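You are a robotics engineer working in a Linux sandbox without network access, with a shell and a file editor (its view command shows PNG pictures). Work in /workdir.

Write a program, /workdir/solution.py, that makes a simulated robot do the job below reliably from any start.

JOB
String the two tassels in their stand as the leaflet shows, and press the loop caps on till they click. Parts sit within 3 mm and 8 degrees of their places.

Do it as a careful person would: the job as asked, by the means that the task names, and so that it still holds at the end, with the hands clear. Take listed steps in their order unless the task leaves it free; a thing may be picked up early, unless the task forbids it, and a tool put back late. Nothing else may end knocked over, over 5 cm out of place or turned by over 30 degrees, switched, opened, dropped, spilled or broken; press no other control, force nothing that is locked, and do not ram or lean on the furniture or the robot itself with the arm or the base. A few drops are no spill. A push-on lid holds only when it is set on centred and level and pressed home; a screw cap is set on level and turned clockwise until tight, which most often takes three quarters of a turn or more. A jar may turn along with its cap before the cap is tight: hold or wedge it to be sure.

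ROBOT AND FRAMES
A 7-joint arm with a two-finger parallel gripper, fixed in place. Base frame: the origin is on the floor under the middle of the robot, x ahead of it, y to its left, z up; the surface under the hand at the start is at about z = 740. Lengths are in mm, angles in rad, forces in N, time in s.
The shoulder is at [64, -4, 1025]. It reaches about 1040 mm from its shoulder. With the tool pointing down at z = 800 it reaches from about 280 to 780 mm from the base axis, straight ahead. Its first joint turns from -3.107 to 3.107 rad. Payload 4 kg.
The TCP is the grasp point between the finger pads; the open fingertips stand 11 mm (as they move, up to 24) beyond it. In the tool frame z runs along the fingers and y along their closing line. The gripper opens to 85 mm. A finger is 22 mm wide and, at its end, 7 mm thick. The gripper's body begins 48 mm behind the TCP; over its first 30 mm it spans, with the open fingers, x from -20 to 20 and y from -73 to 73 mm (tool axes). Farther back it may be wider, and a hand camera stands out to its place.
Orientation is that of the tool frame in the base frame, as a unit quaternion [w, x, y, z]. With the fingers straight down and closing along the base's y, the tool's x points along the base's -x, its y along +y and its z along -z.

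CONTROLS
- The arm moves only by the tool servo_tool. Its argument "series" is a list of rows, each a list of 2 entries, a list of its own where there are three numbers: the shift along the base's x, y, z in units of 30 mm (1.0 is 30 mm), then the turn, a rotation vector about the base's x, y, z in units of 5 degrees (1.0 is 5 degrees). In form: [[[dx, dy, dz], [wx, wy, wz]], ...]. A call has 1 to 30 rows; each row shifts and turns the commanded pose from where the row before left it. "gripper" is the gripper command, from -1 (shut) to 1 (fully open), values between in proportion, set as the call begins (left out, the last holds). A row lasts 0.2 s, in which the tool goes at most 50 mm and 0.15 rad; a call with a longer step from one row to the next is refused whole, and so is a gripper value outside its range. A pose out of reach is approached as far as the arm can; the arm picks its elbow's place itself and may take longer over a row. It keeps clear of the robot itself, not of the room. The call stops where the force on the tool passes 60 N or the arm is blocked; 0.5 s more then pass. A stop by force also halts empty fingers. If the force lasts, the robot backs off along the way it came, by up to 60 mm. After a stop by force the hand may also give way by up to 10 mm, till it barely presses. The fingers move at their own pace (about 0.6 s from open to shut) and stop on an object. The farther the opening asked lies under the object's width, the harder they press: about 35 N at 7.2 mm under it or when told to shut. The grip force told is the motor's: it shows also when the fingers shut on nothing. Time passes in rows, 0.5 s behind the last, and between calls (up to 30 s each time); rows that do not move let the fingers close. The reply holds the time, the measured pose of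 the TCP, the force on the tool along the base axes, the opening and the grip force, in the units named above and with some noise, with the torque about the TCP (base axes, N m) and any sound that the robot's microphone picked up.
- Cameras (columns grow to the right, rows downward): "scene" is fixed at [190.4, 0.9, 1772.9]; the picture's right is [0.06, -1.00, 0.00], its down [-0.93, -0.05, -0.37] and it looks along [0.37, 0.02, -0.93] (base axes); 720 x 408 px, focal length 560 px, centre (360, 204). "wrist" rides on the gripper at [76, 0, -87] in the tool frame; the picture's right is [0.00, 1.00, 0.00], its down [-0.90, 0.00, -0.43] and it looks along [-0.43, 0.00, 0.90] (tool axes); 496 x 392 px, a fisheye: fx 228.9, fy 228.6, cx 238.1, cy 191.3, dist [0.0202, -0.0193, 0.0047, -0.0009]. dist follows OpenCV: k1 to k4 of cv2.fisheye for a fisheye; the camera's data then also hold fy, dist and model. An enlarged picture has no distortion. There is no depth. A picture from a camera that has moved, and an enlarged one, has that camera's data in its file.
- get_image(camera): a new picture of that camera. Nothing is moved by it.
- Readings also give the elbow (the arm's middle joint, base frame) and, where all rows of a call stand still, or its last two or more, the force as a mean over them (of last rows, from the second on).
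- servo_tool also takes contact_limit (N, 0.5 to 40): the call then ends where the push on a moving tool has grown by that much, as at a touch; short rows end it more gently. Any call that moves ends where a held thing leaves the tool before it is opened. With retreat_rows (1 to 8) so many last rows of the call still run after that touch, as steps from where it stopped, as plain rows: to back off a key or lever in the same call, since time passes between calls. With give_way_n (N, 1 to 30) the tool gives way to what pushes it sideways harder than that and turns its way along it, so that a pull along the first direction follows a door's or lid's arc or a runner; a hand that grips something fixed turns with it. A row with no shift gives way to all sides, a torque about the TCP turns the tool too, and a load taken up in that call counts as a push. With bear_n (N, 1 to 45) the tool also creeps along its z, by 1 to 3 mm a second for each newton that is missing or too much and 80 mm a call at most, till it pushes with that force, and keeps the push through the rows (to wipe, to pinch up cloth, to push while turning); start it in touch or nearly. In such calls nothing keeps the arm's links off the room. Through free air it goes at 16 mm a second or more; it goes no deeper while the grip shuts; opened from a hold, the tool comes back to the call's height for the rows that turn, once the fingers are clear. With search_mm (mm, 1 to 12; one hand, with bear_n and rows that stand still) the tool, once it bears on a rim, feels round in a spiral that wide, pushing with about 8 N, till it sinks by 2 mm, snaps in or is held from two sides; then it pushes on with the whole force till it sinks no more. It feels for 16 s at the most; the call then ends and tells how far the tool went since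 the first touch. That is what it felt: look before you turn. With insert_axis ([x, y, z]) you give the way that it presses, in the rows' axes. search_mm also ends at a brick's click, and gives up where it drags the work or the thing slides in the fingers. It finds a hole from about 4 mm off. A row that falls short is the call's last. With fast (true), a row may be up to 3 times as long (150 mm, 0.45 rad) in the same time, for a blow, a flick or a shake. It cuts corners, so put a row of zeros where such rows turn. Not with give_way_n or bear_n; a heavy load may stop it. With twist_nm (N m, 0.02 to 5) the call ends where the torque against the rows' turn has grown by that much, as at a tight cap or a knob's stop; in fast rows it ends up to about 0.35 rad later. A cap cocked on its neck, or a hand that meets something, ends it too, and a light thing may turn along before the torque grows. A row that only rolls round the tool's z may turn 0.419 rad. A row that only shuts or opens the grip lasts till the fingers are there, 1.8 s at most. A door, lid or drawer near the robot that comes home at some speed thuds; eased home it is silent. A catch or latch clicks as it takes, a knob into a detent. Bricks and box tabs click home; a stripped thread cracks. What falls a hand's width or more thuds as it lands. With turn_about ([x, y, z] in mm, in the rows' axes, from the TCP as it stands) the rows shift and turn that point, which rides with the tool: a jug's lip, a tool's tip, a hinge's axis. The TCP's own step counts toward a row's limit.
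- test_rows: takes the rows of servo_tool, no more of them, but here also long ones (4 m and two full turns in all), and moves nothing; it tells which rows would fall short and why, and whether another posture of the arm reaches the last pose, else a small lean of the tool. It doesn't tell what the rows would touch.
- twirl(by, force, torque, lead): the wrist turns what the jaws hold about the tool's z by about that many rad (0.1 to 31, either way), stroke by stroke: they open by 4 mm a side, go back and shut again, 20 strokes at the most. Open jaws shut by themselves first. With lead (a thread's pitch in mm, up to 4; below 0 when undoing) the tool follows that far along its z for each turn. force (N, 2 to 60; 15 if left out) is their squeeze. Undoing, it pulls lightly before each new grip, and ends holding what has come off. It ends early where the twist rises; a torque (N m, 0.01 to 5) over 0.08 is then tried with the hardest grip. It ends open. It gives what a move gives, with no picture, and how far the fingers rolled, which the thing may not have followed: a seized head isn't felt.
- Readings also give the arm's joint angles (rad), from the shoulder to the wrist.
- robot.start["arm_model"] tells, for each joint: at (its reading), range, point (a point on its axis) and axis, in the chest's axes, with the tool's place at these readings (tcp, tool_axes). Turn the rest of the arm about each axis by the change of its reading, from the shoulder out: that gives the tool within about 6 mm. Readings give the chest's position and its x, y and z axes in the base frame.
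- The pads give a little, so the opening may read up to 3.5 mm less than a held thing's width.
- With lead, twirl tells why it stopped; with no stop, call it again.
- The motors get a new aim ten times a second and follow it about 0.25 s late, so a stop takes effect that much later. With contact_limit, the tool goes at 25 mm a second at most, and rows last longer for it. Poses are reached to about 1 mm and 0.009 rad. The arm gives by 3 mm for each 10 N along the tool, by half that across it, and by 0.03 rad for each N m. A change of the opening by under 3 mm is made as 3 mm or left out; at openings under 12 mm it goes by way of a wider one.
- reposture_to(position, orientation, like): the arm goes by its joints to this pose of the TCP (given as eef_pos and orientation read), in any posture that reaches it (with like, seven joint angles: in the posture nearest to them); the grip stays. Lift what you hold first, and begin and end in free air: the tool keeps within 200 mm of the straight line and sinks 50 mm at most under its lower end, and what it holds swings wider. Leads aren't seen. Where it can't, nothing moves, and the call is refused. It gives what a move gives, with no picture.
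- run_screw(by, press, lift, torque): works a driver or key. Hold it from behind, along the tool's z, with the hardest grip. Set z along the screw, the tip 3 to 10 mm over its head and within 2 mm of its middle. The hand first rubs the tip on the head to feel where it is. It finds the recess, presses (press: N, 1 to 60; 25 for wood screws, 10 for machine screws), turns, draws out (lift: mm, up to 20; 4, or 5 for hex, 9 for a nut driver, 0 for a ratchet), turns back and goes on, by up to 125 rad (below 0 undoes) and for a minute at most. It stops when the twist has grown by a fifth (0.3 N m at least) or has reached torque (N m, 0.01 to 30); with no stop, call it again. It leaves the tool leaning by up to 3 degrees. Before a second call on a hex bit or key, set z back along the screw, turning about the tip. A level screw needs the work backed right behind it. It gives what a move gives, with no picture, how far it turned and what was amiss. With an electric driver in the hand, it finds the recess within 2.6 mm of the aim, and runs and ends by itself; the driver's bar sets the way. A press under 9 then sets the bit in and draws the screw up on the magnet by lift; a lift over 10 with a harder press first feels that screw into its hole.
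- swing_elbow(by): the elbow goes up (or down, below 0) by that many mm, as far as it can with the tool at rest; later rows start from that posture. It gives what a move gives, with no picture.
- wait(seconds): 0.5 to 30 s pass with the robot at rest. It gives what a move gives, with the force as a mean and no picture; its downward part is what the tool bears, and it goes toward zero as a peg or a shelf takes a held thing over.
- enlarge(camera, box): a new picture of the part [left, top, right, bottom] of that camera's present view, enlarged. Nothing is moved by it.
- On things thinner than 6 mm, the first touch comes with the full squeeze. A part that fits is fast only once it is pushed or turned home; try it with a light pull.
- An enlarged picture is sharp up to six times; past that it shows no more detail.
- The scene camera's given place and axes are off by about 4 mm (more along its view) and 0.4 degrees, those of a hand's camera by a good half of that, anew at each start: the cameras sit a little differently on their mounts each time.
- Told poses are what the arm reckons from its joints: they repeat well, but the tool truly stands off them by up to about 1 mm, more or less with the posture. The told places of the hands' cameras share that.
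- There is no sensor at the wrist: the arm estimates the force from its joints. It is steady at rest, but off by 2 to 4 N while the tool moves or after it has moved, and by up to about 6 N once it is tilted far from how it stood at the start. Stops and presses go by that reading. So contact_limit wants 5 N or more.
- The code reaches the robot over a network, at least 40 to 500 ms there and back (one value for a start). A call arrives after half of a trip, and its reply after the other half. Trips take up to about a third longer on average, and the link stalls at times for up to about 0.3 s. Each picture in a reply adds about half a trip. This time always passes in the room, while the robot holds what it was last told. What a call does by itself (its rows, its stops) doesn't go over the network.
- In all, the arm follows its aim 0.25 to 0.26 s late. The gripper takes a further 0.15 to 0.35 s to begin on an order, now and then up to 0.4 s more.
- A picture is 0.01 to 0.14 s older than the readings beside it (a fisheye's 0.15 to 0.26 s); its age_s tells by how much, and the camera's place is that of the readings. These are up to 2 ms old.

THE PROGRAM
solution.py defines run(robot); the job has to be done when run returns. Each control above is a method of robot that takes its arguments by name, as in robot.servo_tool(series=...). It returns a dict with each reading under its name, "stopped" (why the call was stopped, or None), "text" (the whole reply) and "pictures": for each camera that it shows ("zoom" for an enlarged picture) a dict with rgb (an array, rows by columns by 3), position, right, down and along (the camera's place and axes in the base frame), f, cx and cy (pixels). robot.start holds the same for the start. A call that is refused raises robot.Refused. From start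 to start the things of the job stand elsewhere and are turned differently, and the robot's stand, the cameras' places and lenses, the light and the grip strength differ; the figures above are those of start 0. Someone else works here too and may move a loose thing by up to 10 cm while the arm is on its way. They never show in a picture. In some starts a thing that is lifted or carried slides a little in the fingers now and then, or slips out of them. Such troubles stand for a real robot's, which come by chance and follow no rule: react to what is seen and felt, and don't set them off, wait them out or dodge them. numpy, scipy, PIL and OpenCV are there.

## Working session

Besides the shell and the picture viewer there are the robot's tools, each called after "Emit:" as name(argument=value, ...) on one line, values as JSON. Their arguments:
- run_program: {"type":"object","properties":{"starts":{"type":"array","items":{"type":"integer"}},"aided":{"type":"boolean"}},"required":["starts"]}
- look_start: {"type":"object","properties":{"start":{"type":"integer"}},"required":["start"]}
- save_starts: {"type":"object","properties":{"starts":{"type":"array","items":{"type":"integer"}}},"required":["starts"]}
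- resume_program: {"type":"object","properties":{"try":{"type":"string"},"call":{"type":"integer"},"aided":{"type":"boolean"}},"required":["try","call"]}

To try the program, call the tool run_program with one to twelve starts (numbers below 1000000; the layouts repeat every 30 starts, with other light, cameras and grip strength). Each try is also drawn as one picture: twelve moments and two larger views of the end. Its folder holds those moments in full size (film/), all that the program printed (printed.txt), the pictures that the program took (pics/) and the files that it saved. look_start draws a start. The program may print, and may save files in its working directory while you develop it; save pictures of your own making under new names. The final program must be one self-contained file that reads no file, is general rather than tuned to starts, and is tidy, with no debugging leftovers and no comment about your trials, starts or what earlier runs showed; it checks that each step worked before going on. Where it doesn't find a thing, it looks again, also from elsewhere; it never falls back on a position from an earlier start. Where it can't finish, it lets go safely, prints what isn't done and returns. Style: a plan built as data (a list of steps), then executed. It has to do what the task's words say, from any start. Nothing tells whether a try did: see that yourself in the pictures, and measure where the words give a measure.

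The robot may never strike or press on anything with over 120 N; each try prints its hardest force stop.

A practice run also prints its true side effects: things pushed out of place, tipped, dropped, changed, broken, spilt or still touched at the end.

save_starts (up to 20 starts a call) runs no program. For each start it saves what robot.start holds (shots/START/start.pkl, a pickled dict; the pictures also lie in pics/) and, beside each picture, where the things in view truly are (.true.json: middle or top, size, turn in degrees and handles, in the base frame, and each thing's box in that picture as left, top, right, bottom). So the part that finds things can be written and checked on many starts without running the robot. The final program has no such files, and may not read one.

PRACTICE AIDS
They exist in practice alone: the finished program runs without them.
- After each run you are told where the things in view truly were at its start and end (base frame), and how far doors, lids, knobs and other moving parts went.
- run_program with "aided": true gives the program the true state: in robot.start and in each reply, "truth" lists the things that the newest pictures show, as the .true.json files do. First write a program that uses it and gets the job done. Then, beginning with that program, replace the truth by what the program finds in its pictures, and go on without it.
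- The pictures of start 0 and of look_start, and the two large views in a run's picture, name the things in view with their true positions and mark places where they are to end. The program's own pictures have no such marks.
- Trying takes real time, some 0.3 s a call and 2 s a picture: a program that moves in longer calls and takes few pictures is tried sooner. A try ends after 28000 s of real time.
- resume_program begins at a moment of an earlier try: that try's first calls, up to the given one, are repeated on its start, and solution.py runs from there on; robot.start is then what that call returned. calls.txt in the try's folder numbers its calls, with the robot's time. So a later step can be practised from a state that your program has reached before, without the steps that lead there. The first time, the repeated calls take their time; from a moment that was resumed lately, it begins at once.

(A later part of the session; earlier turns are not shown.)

```bash
cd /workdir && cat src/p6_job.py
```

```text
# ---------------------------------------------------------------- the job

ATTEMPTS = 10
TOUCH = 6.0
PRESS = 52.0
SQUEEZE = 12.0          # how far under a part's width the fingers are told to shut
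SURVEY_Z = 1085.0
# Spots on the table, in the mat's frame, over which the hand looks for parts.
NEAR_SPOTS = [(20, 0), (20, 310), (-230, 310), (-230, 0), (-230, -310), (20, -310)]
FAR_SPOTS = [(-100, -520), (170, -430), (-100, -150), (90, -130), (90, 130), (-100, 150), (170, 430), (-100, 520)]


class Job:
    def __init__(self, robot):
        self.robot = robot
        self.arm = Arm(robot)
        self.bench = self.planner = None
        self.grasp = None
        self.clicks = 0         # how many had been heard before the cap in hand
        self.attempt = 0        # how often the present step has been tried before

    # -------- finding things

    def locate_mat(self):
        """The mat's rough frame, from the scene camera or else from a sweep of the hand."""
        picture = self.robot.get_image(camera="scene")["pictures"]["scene"]
        scene = View(picture, cast=View(picture).colour_cast())
        mat = spot_mat([scene])
        if mat is None:
            bearing = heading(scene.on_level(scene.centre, MAT_Z))
            spots = [turn("Z", bearing + aside) @ (600, 0, MAT_Z) for aside in (-36, -12, 12, 36)]
            mat = spot_mat([self.look_wide(spot) for spot in spots])
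        if mat is None:
            raise Setback("the mat is not in sight")
        return mat

    def look_wide(self, spot):
        self.arm.overlook(spot, height=SURVEY_Z)
        return self.arm.look(spot, 250)

    def calibrate(self, mat):
        """Finds the tint of the light, and how the wrist camera sits on the hand."""
        arm = self.arm
        for x, y in ((-180, 0), (0, 250), (0, -250)):
            arm.mount, arm.cast = None, 0.0
            arm.cast = self.look_wide(mat((x, y, 0))).colour_cast()
            view = arm.look(arm.pose.at, 55)
            arm.mount, match = camera_mount(view, arm.pose, arm.reply["opening"])
            if match > 0.8:
                return
        raise Setback("the fingers are not clear in the picture")

    def survey(self, step):
        """Finds the mat, the stand and the loose parts."""
        arm = self.arm
        arm.open_to(WIDE_OPEN)
        mat = self.locate_mat()
        self.calibrate(mat)
        views, fingers = zip(*((self.look_wide(mat((x, y, 0))), arm.fingers()) for x, y in NEAR_SPOTS))
        level = ((20.0, 20.0, 0.01), (0.01, 0.01, 3.0))
        mat, _ = fit(spot_mat(views) or mat, views, mat_edges, (15, 8, 4, 2), level)
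        stand = next(filter(None, (spot_stand(view, mat) for view in views)), None)
        if stand is None:
            raise Setback("the stand is not in sight")
        stand, match = fit(stand, arm.look_from_two_sides(stand(STAND_PLATE * UP), 135), stand_edges, (5, 3, 2, 1), level)
        if match < 0.4:
            raise Setback("the stand is not clear in the pictures")
        behind = [mat.moved(mat.axes @ (MAT_HALF[0] + 20, y, TABLE_Z - MAT_Z)) for y in range(-120, 121, 20)]
        leaflet, _ = best_match(fit(guess, views, leaflet_edges, (20, 12, 6, 3, 1.5), level) for guess in behind)
        self.bench = Bench(mat, stand, leaflet)
        self.planner = Planner(arm, self.bench)
        for view, hand in zip(views, fingers):
            self.bench.take_in(view, hand)

    def sightings(self, kind, near):
        """Yields parts of a kind: first those already noted, then what a search of the table turns up."""
        arm, bench, traces, tried = self.arm, self.bench, [], []
        spots = [spot for group in (NEAR_SPOTS, FAR_SPOTS) for spot in
                 sorted(bench.mat([(x, y, 0) for x, y in group]), key=lambda spot: np.linalg.norm(spot - arm.pose.at))]
        while True:
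            fresh = [part for part in (*bench.loose, *traces)
                     if part.kind is kind and all(np.linalg.norm(part.middle - spot) > 15 for spot in tried)]
            if fresh:
                part = min(fresh, key=lambda part: (part in traces, np.linalg.norm(part.middle - near)))
                tried.append(part.middle)
                yield part
            elif spots:
                view = self.look_wide(spots.pop(0))
                bench.take_in(view, arm.fingers())
                traces += bench.traces(kind, view, arm.fingers())
            else:
                return

    def measure(self, sighting):
        """A closer look at a part and its neighbours. Returns the part, or None if it is not there."""
        arm, bench, kind = self.arm, self.bench, sighting.kind
        views = arm.look_from_two_sides(sighting.middle, 110 if kind is SKIRT else 45)
        bench.take_in(arm.look(sighting.middle, 190), arm.fingers())
        bench.forget(sighting.middle)
        clear = [view.without(bench.solids(bench.loose)) for view in views]
        part, match = recognise(kind, clear, sighting.middle)
        if match < 0.6:
            return None
        part = bench.at_rest(part, clear)
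        bench.note(part)
        return part if all(view.shows(part.solids[0]).all() for view in views) else None

    # -------- taking and laying down

    def fetch(self, kind, side):
        """Takes up a part, held so that it can be seated; one that lies awkwardly is first laid down better."""
        awkward = []
        for sighting in self.sightings(kind, self.bench.seat(kind, side).at):
            part = self.measure(sighting)
            if part is None:
                continue
            choice = self.planner.grasp(part, side)
            if choice is None and (detour := self.planner.grasp(part)):
                self.pick(part, *detour)
                part = self.measure(self.lay_down(side))
                choice = part and self.planner.grasp(part, side)
            if choice:
                self.pick(part, *choice)
                return
            awkward.append(part)
        self.bench.loose = [part for part in self.bench.loose if part.kind.colour != kind.colour or part.kind is SKIRT]
        raise Setback(f"no {kind.name} is " + ("within the hand's reach" if awkward else "in sight"))

    def pick(self, part, grasp, tool):
        arm, kind = self.arm, part.kind
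        high, hover, _ = self.planner.descent(grasp, tool)
        arm.open_to(grasp.width + SPARE)
        arm.travel(high, [hover, tool])
        arm.go(hover, 25)
        view = arm.look(part.middle, kind.radius + 12)
        seen, match = refine(part, [view], (3, 2, 1, 0.7), ((3.0, 3.0, 0.1), 0.1))
        shift = seen.middle - part.middle
        if match < 0.55 or np.linalg.norm(shift) > 4.5:
            raise Setback(f"the {kind.name} is no longer where it was")
        tool = tool.moved(shift)
        arm.go(hover.moved(shift))
        if arm.feel(tool.at - arm.aim.at, 5, TOUCH + 2):
            arm.settle(tool, 0.6)
        elif arm.pose.at[2] - tool.at[2] < 2.5:
            arm.go(arm.aim.moved(1.2 * UP))
        else:
            raise Setback(f"the fingers met something on their way to the {kind.name}")
        arm.open_to(grasp.width - SQUEEZE)
        if not arm.grips(grasp.width):
            raise Setback(f"the fingers did not close on the {kind.name} as expected")
        self.grasp = replace(grasp, grip=grasp.grip.moved(arm.pose.local(tool.at) * [1, 0, 1]))
        self.bench.forget(part.middle)
        arm.go(hover.moved(shift), 10)
        self.check_grip()

    def carry(self, goal, onward):
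        """Takes the held part to a pose, in a posture from which the onward poses can be reached."""
        arm, planner, onward = self.arm, self.planner, [goal, *onward]
        path = planner.low_way(self.grasp, goal)
        if arm.can_follow(path, onward):
            arm.fly(path)
        else:
            arm.go(planner.aloft(self.grasp, arm.aim), CARRY_STEP)
            arm.travel(planner.aloft(self.grasp, goal), onward)
        arm.go(goal, CARRY_STEP)

    def check_grip(self):
        if not self.arm.grips(self.grasp.width):
            raise Setback(f"the {self.grasp.kind.name} has left the fingers")

    def look_at_held(self):
        """Measures how the part sits in the fingers by now."""
        arm, kind = self.arm, self.grasp.kind
        view = arm.look(self.grasp.part(arm.pose).middle, 75 if kind is SKIRT else kind.radius + 10)
        self.check_grip()
        part, match = find_held(self.grasp.part(arm.pose), view, arm.pose, arm.reply["opening"])
        if match < 0.5:
            raise Setback(f"the {kind.name} is not clear in the fingers")
        self.grasp = Grasp(kind, arm.pose.inverse() @ part.pose, self.grasp.width)

    def let_go(self):
        """Opens the fingers and lifts them clear. Returns the part as it was left."""
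        arm, grasp = self.arm, self.grasp
        part = grasp.part(arm.pose)
        arm.open_to(grasp.width + SPARE)
        self.grasp = None
        high, hover, _ = self.planner.descent(grasp, arm.aim)
        arm.go(hover, 15)
        arm.go(high, 30)
        arm.open_to(WIDE_OPEN)
        return part

    def lay_down(self, side=None):
        """Lays the held part on a free spot of the table, and returns it."""
        arm = self.arm
        tool = self.planner.laying(self.grasp, side) or self.planner.laying(self.grasp, None)
        if tool is None:
            raise Setback(f"there is no free spot for the {self.grasp.kind.name}")
        self.carry(self.planner.descent(self.grasp, tool)[1], [tool])
        if not arm.feel(tool.at - arm.aim.at, 4, TOUCH):
            arm.go(arm.aim.moved(UP))
        part = self.let_go()
        self.bench.note(part)
        return part

    # -------- seating parts

    def locate_socket(self, views, side):
        stand, match = fit(self.bench.stand, views, lambda pose, view: socket_edges(pose, view, [SOCKET_Y[side]]),
                           (2.5, 1.5, 1, 0.7), ((2.0, 2.0, 0.5), 0.01))
        if match < 0.5:
            raise Setback("the socket is not clear in the pictures")
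        return stand((0.0, SOCKET_Y[side], STAND_TOP))

    def locate_stem(self, views, kind, side):
        skirt, profile = self.bench.tassels[side][0].pose, stem_profile(max(seat_height(kind), STEM_TOP - 25))

        def edges(pose, view):
            outline = outline_edges(view, pose(lathe(profile, 16)), 60)
            outline = outline.where(pose.local(outline.points)[:, 2] > profile[0, 1] + 1)
            return [outline, replace(outline, colour="yellow")]     # what lies behind it may be yellow too

        trials = [fit(skirt.moved(shift), views, edges, (1.5, 1, 0.6, 0.6), ((3.0, 3.0, 0.7), 0.5), STEM_TOP * UP)
                  for shift in [np.zeros(3), *ring(2.5, 0.0, 6)]]
        stem, match = best_match(trials)
        if match < 0.5:
            raise Setback("the stem is not clear in the pictures")
        return stem(STEM_TOP * UP)

    def line_up(self, kind, side):
        """Brings a part just over its socket or stem. Returns the tool's pose at which it is seated."""
        if self.grasp is None:
            self.fetch(kind, side)
        arm, planner = self.arm, self.planner
        _, tool = planner.seating(self.grasp, side)
        if tool is None:
            self.lay_down(side)
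            raise Setback(f"the {kind.name} sat badly in the fingers")
        first, second, over = planner.approach(self.grasp, tool)
        depth, seat = entry_depth(kind), self.bench.seat(kind, side)
        mouth = seat(depth * UP)
        radius = 45 if kind is SKIRT else 25
        self.carry(first, [second, over, tool])
        views = [arm.look(mouth, radius)]
        arm.go(second, CARRY_STEP)
        views.append(arm.look(mouth, radius))
        self.look_at_held()
        mouth = self.locate_socket(views, side) if kind is SKIRT else self.locate_stem(views, kind, side)
        held = self.grasp.part(tool)
        if kind.reversible and held.pose.z[2] < 0:
            held = held.flipped()
            self.grasp.grip = tool.inverse() @ held.pose
        if held.tilt > 10:
            raise Setback(f"the {kind.name} has turned in the fingers")
        seated = self.grasp.tool(Pose(axes_along(held.pose.z).T @ held.pose.axes, mouth - depth * UP))
        arm.go(seated.moved((depth + 12) * UP), 20)
        arm.settle(seated.moved((depth + 3) * UP))
        return seated

    def lower(self, seated, height, enough, step):
        """Lowers the held part to a height over its seat, or till it touches. True if it got low enough."""
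        for _ in range(2):
            self.arm.feel((seated.at[2] + height - self.arm.pose.at[2]) * UP, step, TOUCH)
            self.check_grip()
            if self.arm.pose.at[2] - seated.at[2] < enough:
                return True
        return False

    def set_in(self, step):
        """Stands a skirt in its socket, or puts a part on its stem."""
        kind, depth = step.kind, entry_depth(step.kind)
        if self.attempt and self.grasp is None and self.confirm(step):
            return
        if self.attempt % 3 == 2 and self.grasp:
            self.lay_down(step.side)
        seated = self.line_up(kind, step.side)
        if not self.lower(seated, max(depth - 10, 0.5), depth - (3.5 if kind is CAP else 7), 2):
            raise Setback(f"the {kind.name} caught on its way in")
        if kind is not CAP and not self.lower(seated, 1.0, 7 if kind is SKIRT else depth - kind.height, 5):
            raise Setback(f"the {kind.name} stuck short of its place")
        if self.arm.reply["stopped"]:
            self.arm.go(self.arm.aim.moved(0.5 * UP))
        self.let_go()
        if not self.confirm(step):
            raise Setback(f"the {kind.name} is not seen in its place")

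    def inspect(self, kind, side):
        """The part that two pictures show in its place, or None."""
        seat = Part(kind, self.bench.seat(kind, side))
        views = self.arm.look_from_two_sides(seat.middle, kind.radius + 15)
        part, match = refine_any_roll(seat, views, (4, 2.5, 2, 1.5, 1, 1), (3.0, (1.0, 1.0, 15.0)))
        return part if match > 0.5 and np.all(np.abs(part.middle - seat.middle) < (3, 3, 4)) else None

    def confirm(self, step):
        """Counts a part to its tassel if it is seen in its place."""
        if self.inspect(step.kind, step.side) is None:
            return False
        self.bench.tassels[step.side].append(Part(step.kind, self.bench.seat(step.kind, step.side)))
        return True

    def loop_twist(self, cap):
        """How far a cap's loop is turned from the line of the stand."""
        return wrapped(heading(cap.pose.axes[:, 0]) - heading(self.bench.stand.axes[:, 0]), 180)

    def take_loop(self, cap):
        """Grips a cap's loop from above, with the fingertips over its shoulder, and turns it into line."""
        arm, twist, width = self.arm, self.loop_twist(cap), 2 * LOOP_WIRE
        at = cap.pose(CAP.height * UP) + (fingertip(width) + 2.0) * UP
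        tools = [Pose(self.bench.stand.axes @ hand_axes(azimuth, 0.0), at) for azimuth in (90, -90)]
        tool = min(tools, key=lambda tool: arm.strain(tool) + arm.strain(tool.spun(-twist)))
        turned = tool.spun(-twist)
        arm.open_to(2 * LOOP_RADIUS + SPARE)
        arm.travel(arm.above(turned, CRUISE_Z), [turned, tool])
        arm.go(turned, 8)
        seen, match = refine(cap, [arm.look(cap.middle, 30)], (2.5, 1.5, 1), ((2.0, 2.0, 0.1), 0.1))
        if match < 0.4:
            raise Setback("the cap is not clear between the fingers")
        arm.settle(turned.moved(seen.middle - cap.middle))
        arm.open_to(0.0)
        if not arm.grips(width):
            raise Setback("the fingers did not close on the loop as expected")
        arm.go(Pose(tool.axes, arm.aim.at))

    def press_till_click(self):
        arm, start = self.arm, self.arm.aim
        unloaded = arm.reply["wrist_force"][2]
        while arm.clicks == self.clicks and arm.reply["wrist_force"][2] - unloaded < PRESS and start.at[2] - arm.pose.at[2] < 9:
            arm.go(arm.aim.moved(-1.2 * UP))
        arm.go(start, 4)

    def press_on(self, step):
        """Turns a cap's loop as the leaflet shows it, and presses the cap on till it clicks."""
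        arm, cap = self.arm, self.inspect(CAP, step.side)
        if cap is None:
            self.bench.tassels[step.side][KINDS.index(CAP):] = []
            self.set_in(step)
            raise Setback("the cap had to be set on again")
        self.take_loop(cap)
        self.press_till_click()
        arm.open_to(2 * LOOP_RADIUS + SPARE)
        arm.rise()
        arm.open_to(WIDE_OPEN)
        if arm.clicks == self.clicks:
            raise Setback("the cap did not click")
        cap = self.inspect(CAP, step.side)
        if cap is None or abs(self.loop_twist(cap)) > 6:
            raise Setback("the cap is not seen sitting as the leaflet shows")
        self.clicks = arm.clicks

    def stand_clear(self, step):
        if self.grasp:
            self.lay_down()
        self.arm.rise(SURVEY_Z)

    # -------- carrying out the plan

    def recover(self):
        """After a setback: lifts the hand clear, with the part if it still has it."""
        arm = self.arm
        arm.note(self.robot.wait(seconds=1.0))
        if self.grasp and arm.reply["grasp_force"] > 8:
            arm.go(self.planner.aloft(self.grasp, arm.aim), 15)
            return
        if self.grasp or arm.reply["grasp_force"] > 8:
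            arm.open_to(arm.reply["opening"] + SQUEEZE + SPARE)
        self.grasp = None
        arm.rise()
        arm.open_to(WIDE_OPEN)

    def carry_out(self, step, troubled=False):
        """Tries a step till it is done. False if it could not be."""
        for self.attempt in range(ATTEMPTS):
            try:
                if troubled or self.attempt:
                    self.recover()
                step.action(self, step)
                return True
            except (Setback, self.robot.Refused) as setback:
                print(f"{step.text}: {setback}")
        return False


@dataclass(frozen=True)
class Step:
    text: str
    action: callable
    kind: Kind = None
    side: int = None


SIDES = tuple(enumerate(("left", "right")))
PLAN = [
    Step("find the stand and the parts", Job.survey),
    *(Step(f"stand a skirt in the {name} socket", Job.set_in, SKIRT, side) for side, name in SIDES),
    *(Step(f"string the {name} {kind.name}", Job.set_in, kind, side) for kind in BEADS for side, name in SIDES),
    *(Step(f"{verb} the {name} loop cap on", action, CAP, side)
      for side, name in SIDES for verb, action in (("set", Job.set_in), ("press", Job.press_on))),
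    Step("take the hand clear", Job.stand_clear),
]


def run(robot):
    job = Job(robot)
    for index, step in enumerate(PLAN):
        if not job.carry_out(step):
            job.carry_out(PLAN[-1], troubled=True)
            print("Not done:", "; ".join(left.text for left in PLAN[index:-1] or PLAN[-1:]))
            return
    print("Both tassels are strung, and both caps have clicked.")
```

```bash
cd /workdir && head -150 runs/017_start61/trace.txt | cut -c1-200
```

```text
0 STEP find the stand and the parts t 0.0 
7   reposture [-1.4  0.  -1.2  1.5  0.   1.4 -0. ]
13   calibrate (array([-0.3, -1.6,  2.1]), array([-1.6, -0.8,  2.5], dtype=float32)) m 1.0
17   reposture [-0.1  0.5 -0.   0.9  0.   1.6 -0. ]
48 STEP stand a skirt in the left socket t 67.7 16
57   measure [  61.8 -114.6   35. ] tilt 0 err [-2.2  3.6 -0. ] tilt 0 yaw 41.0 m 0.9
57   grasp phi 56.0 spot [ 0.  0. -8.] hand [-15.3  56.    0. ] t 0.2 m 0.0
69   pick open 43.2 shift [ 0.6  1.6 -0. ] m 0.92
69   low_way n 23 z [858, 858, 885, 903, 903] t 0.0 m 0.0
79   look_at_held slid [-0.4 -0.4  0.2] turned [-0.1  0.4 -0.2] err [-1.4  1.1  4.4] tilt 1 yaw 106.0 m 0.89
79   locate_socket [ 0.6 64.7 38.4] m 0.53
84   line_up [-0.3  0.3 21.1] hand [49.6 55.6  0.2] j [-1.3  1.4 -1.4  2.   1.1  0.4  0.4] F [-0.3, 1.4, -1.8] m 0.92
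85   stopped servo_tool stopped in row 5: the force on the tool changed by as much as was asked; the commanded pose now lies on the ro [564.2, -7.3, 847.5] [1.8, 2.3, -4.2]
86   stopped servo_tool stopped in row 5: the force on the tool changed by as much as was asked; the commanded pose now lies on the ro [564.0, -7.6, 845.6] [2.0, 0.7, -0.9]
86   lower [ 1.4  0.5 15.4] F [2.0, 0.7, -0.9] m 0.0
88   low_way n 5 z [1050] t 0.0 m 0.0
98   look_at_held slid [-0.3 -0.   0.3] turned [ 0.1  0.6 -0. ] err [-1.1  1.2  4.1] tilt 1 yaw 106.0 m 0.9
98   locate_socket [-0.3 64.4 38.5] m 0.53
101   line_up [ 0.2 -0.1 20.6] hand [49.6 55.   0.2] j [-1.3  1.4 -1.4  2.   1.2  0.4  0.4] F [-0.2, 3.6, -0.2] m 0.9
102   stopped servo_tool stopped in row 4: the force on the tool changed by as much as was asked; the commanded pose now lies on the ro [562.9, -8.7, 850.2] [2.2, 2.6, 0.2]
103   stopped servo_tool stopped in row 4: the force on the tool changed by as much as was asked; the commanded pose now lies on the ro [563.0, -8.7, 850.3] [0.6, 3.6, 0.4]
103   lower [ 1.3 -0.3 19.5] F [0.6, 3.6, 0.4] m 0.0
105   grasp phi 55.9 spot [-0. -0. -8.] hand [45.9 55.8  0.1] t 0.8 m 0.0
105   low_way n 15 z [1051, 1051, 1051] t 0.0 m 0.0
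113   lay_down [-99.3 306.1  37.5] m 0.0
122   measure [-99. 303.  35.] tilt 0 err [-3.4  0.2 -0. ] tilt 0 yaw 82.0 m 0.89
122   grasp phi 56.0 spot [-0. -0. -8.] hand [ 5.7 56.  -0. ] t 0.5 m 0.0
134   pick open 43.2 shift [ 0.  -1.1 -0. ] m 0.87
134   low_way n 24 z [858, 858, 858, 885, 903] t 0.1 m 0.0
144   look_at_held slid [-0.4 -0.2  0.3] turned [-0.4 -0.1 -0.8] err [-2.9  1.5  0.7] tilt 1 yaw 121.0 m 0.91
144   locate_socket [ 1.4 65.  35.8] m 0.71
149   line_up [ 0.2  0.1 21.1] hand [44.5 56.1  0.9] j [ 0.1  1.   0.9  2.1  1.4 -1.6 -0.4] F [-1.4, 3.1, -0.9] m 0.91
150   lower [-0.1 -0.6  7.4] F [-0.7, 2.2, -0.9] m 0.0
151   lower [ 0.1 -0.4  2.3] F [0.8, 1.9, 1.0] m 0.0
159   reposture [ 0.1  0.2  0.   1.5  0.   1.2 -0.1]
166   inspect ok [ 0.6  0.3 -2.7] tilt 0.8 twist 13.9 err [-3.2  2.9 -2.8] tilt 0 yaw 121.0 m 0.74
166 STEP stand a skirt in the right socket t 271.9 16
175   measure [ 48.4 379.3  35. ] tilt 0 err [-4.5  1.3 -0. ] tilt 0 yaw -80.0 m 0.87
175   grasp phi 56.0 spot [-0.  0. -8.] hand [26.1 56.   0. ] t 0.2 m 0.0
188   pick open 43.2 shift [-0.3  1.  -0. ] m 0.89
188   low_way n 38 z [858, 858, 858, 939, 1002, 1038, 1056, 1056] t 0.1 m 0.0
199   look_at_held slid [-0.5  0.1  0.3] turned [-0.1  0.6 -0.3] err [-1.4  2.5  2.3] tilt 0 yaw -77.0 m 0.9
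199   locate_socket [  1.5 -63.6  36.6] m 0.67
201   line_up [ 0.   0.3 20.5] hand [28.8 55.4  0.3] j [-0.9  0.8 -0.2  2.1  1.5 -0.8 -0.3] F [-1.8, 2.5, -0.6] m 0.9
202   lower [0.5 0.7 8.2] F [-1.2, 1.0, -1.7] m 0.0
203   stopped servo_tool stopped in row 2: the force on the tool changed by as much as was asked; the commanded pose now lies on the ro [563.0, -132.0, 832.2] [-0.9, 1.8, -1.2]
203   lower [0.4 0.5 4.1] F [-0.9, 1.8, -1.2] m 0.0
212 REFUSED reposture_to it found no way there; nothing moved
213   reposture [ 0.6 -0.   1.   1.5  2.9 -1.3 -3. ]
214   reposture [ 0.6 -0.   0.9  1.5  2.3 -0.8 -2.4]
215   reposture [ 0.6 -0.   0.9  1.5  1.7 -0.3 -1.8]
216   reposture [ 0.6 -0.   0.8  1.5  1.2  0.2 -1.3]
217   reposture [ 0.2 -0.   0.4  1.5  0.6  0.8 -0.7]
218   reposture [ 0.3 -0.   0.4  1.5  0.   1.3 -0.1]
219   reposture [-0.1  0.3  0.   1.5  0.   1.3 -0.1]
226   inspect ok [-0.1  0.8 -3.3] tilt 0.5 twist -24.4 err [-2.4  3.3 -3.3] tilt 0 yaw -77.0 m 0.74
226 STEP string the left ruff t 373.3 15
235   measure [ 50.4 146.2   6.5] tilt 0 err [-4.1  2.3  0.5] tilt 0 yaw 155.0 m 1.0
235   grasp phi 38.0 spot [-7.5  0.  -4. ] hand [ 7.2 38.   0. ] t 0.1 m 0.0
246   pick open 49.6 shift [ 0.1 -0.  -0. ] m 0.82
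246   low_way n 17 z [821, 899, 980, 1007] t 0.0 m 0.0
256   look_at_held slid [ 0.3 -0.2  1.1] turned [-0.9 -0.3 -0.8] err [-1.8  2.5 -0.9] tilt 2 yaw 146.0 m 1.0
256   locate_stem [  1.6  65.7 203.6] m 0.9
259   line_up [ -0.2   0.1 114.7] hand [-1.9 38.3  1.2] j [ 0.1  0.2  0.1  2.1 -0.1  0.2  0. ] F [-0.6, -0.2, 0.0] m 1.0
260   lower [ -0.1  -0.3 102.1] F [-0.9, 1.3, 0.2] m 0.0
261   lower [0.1 0.2 1.8] F [-0.7, 1.8, -0.6] m 0.0
272   inspect ok [ 0.2 -0.6 -1.7] tilt 0.7 twist -0.3 err [-3.4  1.9 -1.7] tilt 0 yaw 145.0 m 0.97
272 STEP string the right ruff t 443.7 14
281   measure [-164.7 -191.3    5.1] tilt 26 err [-2.3  3.5  0.1] tilt 21 yaw 29.0 m 0.97
281   grasp phi 38.0 spot [-7.  0. -4.] hand [179.8  12.5   0. ] t 0.1 m 0.0
293   pick open 50.3 shift [-0.5 -0.3 -0. ] m 0.94
293   low_way n 59 z [827, 827, 845, 908, 926, 926, 971, 1016, 1016, 1016, 1016, 1016] t 0.1 m 0.0
304   look_at_held slid [0.3 0.3 0.3] turned [-0.4  9.5 -0.2] err [-1.   3.4  0.2] tilt 5 yaw -172.0 m 1.0
304   locate_stem [  1.  -64.  203.5] m 0.87
307   line_up [ -0.2   0.1 115.7] hand [-19.1  28.5   0.4] j [-0.1  0.3  0.2  1.9  0.   0.5 -0.1] F [-1.1, 1.0, -0.8] m 1.0
308   lower [ -0.3  -0.  101.6] F [0.4, 0.2, 0.2] m 0.0
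309   lower [0.2 0.1 1.8] F [0.0, -2.1, 2.0] m 0.0
320   inspect ok [ 0.2  0.3 -1. ] tilt 0.9 twist 0.8 err [-2.6  1.9 -1. ] tilt 0 yaw -172.0 m 0.97
320 STEP string the left bell mould t 527.2 13
329   measure [-130.1  201.5   14.5] tilt 0 err [-4.9  0.5  0.5] tilt 0 yaw 28.0 m 0.85
329   grasp phi 38.0 spot [-7.  0. -4.] hand [-3.7 38.  -0. ] t 0.2 m 0.0
340   pick open 40.5 shift [ 1.5 -0.8 -0.1] m 0.83
340   low_way n 13 z [820, 874, 955] t 0.0 m 0.0
350   look_at_held slid [-1.8 -0.   2. ] turned [-0.4 -0.9 -0.3] err [-1.   2.  -2.1] tilt 0 yaw 32.0 m 0.94
350   locate_stem [  2.3  64.6 203.3] m 0.87
354   line_up [  0.3   0.  102.2] hand [ 0.  38.9  0.5] j [ 1.   0.4  1.3  2.1  1.8 -0.5 -1.9] F [-0.9, 1.2, -1.1] m 0.94
355   lower [ 0.4 -0.2 89.1] F [-0.1, 1.7, -0.4] m 0.0
356   lower [-0.2 -0.6  1.2] F [-1.1, 1.0, -0.3] m 0.0
364   reposture [ 0.1  0.2  0.   1.5  0.   1.3 -0.1]
371   inspect ok [ 1.6  0.  -1.6] tilt 1.6 twist 4.9 err [-3.1  2.6 -1.6] tilt 0 yaw 33.0 m 0.73
371 STEP string the right bell mould t 612.1 11
380   measure [-295.6 -218.6    5.5] tilt 0 err [-2.   3.6 -0.5] tilt 0 yaw -117.0 m 0.8
380   grasp phi 38.0 spot [-7.  0. -4.] hand [-93.6  38.   -0. ] t 0.2 m 0.0
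391   pick open 42.0 shift [ 0.3 -1.4 -0.1] m 0.92
391   low_way n 31 z [820, 820, 820, 847, 919, 991, 991] t 0.1 m 0.0
402   look_at_held slid [-1.3 -0.3  1.4] turned [-0.8 -0.2 -0.7] err [-0.7  2.8 -2.9] tilt 1 yaw -41.0 m 0.97
402   locate_stem [  1.  -63.5 203. ] m 0.89
404   line_up [ -0.1   0.2 101.7] hand [-17.7  38.2   1. ] j [-0.2  0.2 -0.   2.1  0.3  0.2 -0.3] F [-1.3, 1.5, -0.4] m 0.97
405   lower [-0.   0.1 88.7] F [0.1, 1.9, 0.5] m 0.0
406   lower [0.4 0.2 0.7] F [-0.9, 0.7, 0.4] m 0.0
417   inspect ok [ 0.6  0.8 -1.5] tilt 2.1 twist 3.8 err [-2.2  2.4 -1.5] tilt 0 yaw -42.0 m 0.7
417 STEP string the left collar t 683.7 10
426   measure [-86.4 373.7   4.5] tilt 0 err [-4.2  1.   0.5] tilt 0 yaw -108.0 m 1.0
426   grasp phi 38.0 spot [-9.   0.  -2.5] hand [31.3 38.   0. ] t 0.1 m 0.0
438   pick open 28.1 shift [-0.2  0.4 -0. ] m 1.0
438   low_way n 19 z [819, 821, 821, 875] t 0.0 m 0.0
440   stopped servo_tool stopped in row 15: the held thing left the tool; the commanded pose is now the measured one [538.9, 94.4, 852.6] [-1.7, 0.0, -0.7]
440   FAIL line_up a move was cut short (stopped in row 15: the held thing left the tool; the commanded pose is now the measured one) [1.0, 0.97, 1.0]
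451   inspect NONE [ 0.7  0.2 -1.4] tilt 0.7 twist 0.7 err [ 51.1 -66.2 132.6] tilt 0 yaw -26.0 m 0.29
460   measure [ -67.7 -275.     4.5] tilt 0 err [-1.8  4.4  0.5] tilt 0 yaw -28.0 m 1.0
460   grasp phi 38.0 spot [-9.  -0.  -2.5] hand [-32.8  38.    0. ] t 0.0 m 0.0
470   FAIL pick the fingers did not close on the collar as expected [0.86]
470   FAIL line_up the fingers did not close on the collar as expected [1.0, 1.0, 0.86]
480   inspect NONE [ 0.6  0.2 -2.3] tilt 0.2 twist 0.6 err [ 51.  -66.3 131.7] tilt 0 yaw -26.0 m 0.3
489   measure [ -67.  -275.8    4.5] tilt 0 err [-2.   3.6  0.5] tilt 0 yaw -30.0 m 1.0
489   grasp phi 38.0 spot [-9.  -0.  -2.5] hand [-32.8  38.   -0. ] t 0.0 m 0.0
500   FAIL pick the fingers did not close on the collar as expected [0.89]
500   FAIL line_up the fingers did not close on the collar as expected [1.0, 1.0, 0.89]
510   inspect NONE [ 1.   0.2 -1.4] tilt 0.4 twist 0.2 err [ 51.4 -66.3 132.6] tilt 0 yaw -26.0 m 0.29
519   measure [ -67.  -277.3    4.5] tilt 0 err [-2.1  4.1  0.5] tilt 0 yaw -32.0 m 1.0
519   grasp phi 38.0 spot [-9.   0.  -2.5] hand [-33.  38.   0.] t 0.0 m 0.0
525   FAIL pick the collar is no longer where it was [0.0]
525   FAIL line_up the collar is no longer where it was [1.0, 1.0, 0.0]
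535   inspect NONE [ 1.   0.5 -1.2] tilt 0.3 twist 0.1 err [ 51.4 -66.  132.8] tilt 0 yaw -26.0 m 0.3
544   measure None m 0.0
553   measure [-118.9 -321.4    4.5] tilt 0 err [-1.7  4.7  0.5] tilt 0 yaw -28.0 m 1.0
553   grasp phi 38.0 spot [-9.   0.  -2.5] hand [-39.1  38.    0. ] t 0.0 m 0.0
563   FAIL pick the fingers did not close on the collar as expected [0.89]
563   FAIL line_up the fingers did not close on the collar as expected [1.0, 1.0, 0.89]
573   inspect NONE [ 0.8  0.1 -1.1] tilt 0.6 twist 0.7 err [ 51.2 -66.4 132.9] tilt 0 yaw -26.0 m 0.29
582   measure [-119.9 -324.5    4.5] tilt 0 err [-1.7  4.6  0.5] tilt 0 yaw -36.0 m 1.0
582   grasp phi 38.0 spot [-9.   0.  -2.5] hand [-39.4  38.    0. ] t 0.0 m 0.0
592   FAIL pick the fingers did not close on the collar as expected [0.83]
592   FAIL line_up the fingers did not close on the collar as expected [1.0, 1.0, 0.83]
602   inspect NONE [ 0.7  0.4 -0.9] tilt 0.6 twist 0.4 err [ 51.1 -66.1 133.1] tilt 0 yaw -26.0 m 0.3
611   measure [-118.9 -325.     4.5] tilt 0 err [-1.7  4.1  0.5] tilt 0 yaw -38.0 m 1.0
611   grasp phi 38.0 spot [-9.   0.  -2.5] hand [-39.3  38.    0. ] t 0.0 m 0.0
623   FAIL pick the fingers did not close on the collar as expected [0.85]
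623   FAIL line_up the fingers did not close on the collar as expected [1.0, 1.0, 0.85]
633   inspect NONE [ 0.5 -0.4 -1.8] tilt 0.4 twist -0.0 err [ 50.9 -66.8 132.2] tilt 0 yaw -26.0 m 0.29
642   measure [-118.2 -326.3    4.5] tilt 0 err [-1.   3.8  0.5] tilt 0 yaw -39.0 m 1.0
642   grasp phi 38.0 spot [-9.   0.  -2.5] hand [-39.4  38.    0. ] t 0.0 m 0.0
653   pick open 28.1 shift [ 0.5  0.1 -0. ] m 0.85
653   low_way n 36 z [819, 821, 857, 938, 1001, 1019, 1019, 1019] t 0.1 m 0.0
664   look_at_held slid [-0.1 -0.2  0.8] turned [-0.1 -0.4 -0.1] err [-1.9  2.8 -0.3] tilt 0 yaw 1.0 m 0.98
664   locate_stem [  1.7  65.9 203.6] m 0.88
671   line_up [ 0.6 -0.3 73.2] hand [ 1.3 38.4  0.1] j [-0.   0.2 -0.   2.1 -0.1  0.2  0.1] F [-0.2, 0.0, -0.2] m 1.0
672   lower [ 0.5  0.1 60.6] F [-0.4, 1.3, -0.4] m 0.0
673   lower [0.3 0.3 0.6] F [-0.3, 0.7, -0.3] m 0.0
684   inspect ok [ 1.   0.4 -0.6] tilt 0.4 twist 0.3 err [-3.6  2.  -0.6] tilt 0 yaw 1.0 m 0.94
```

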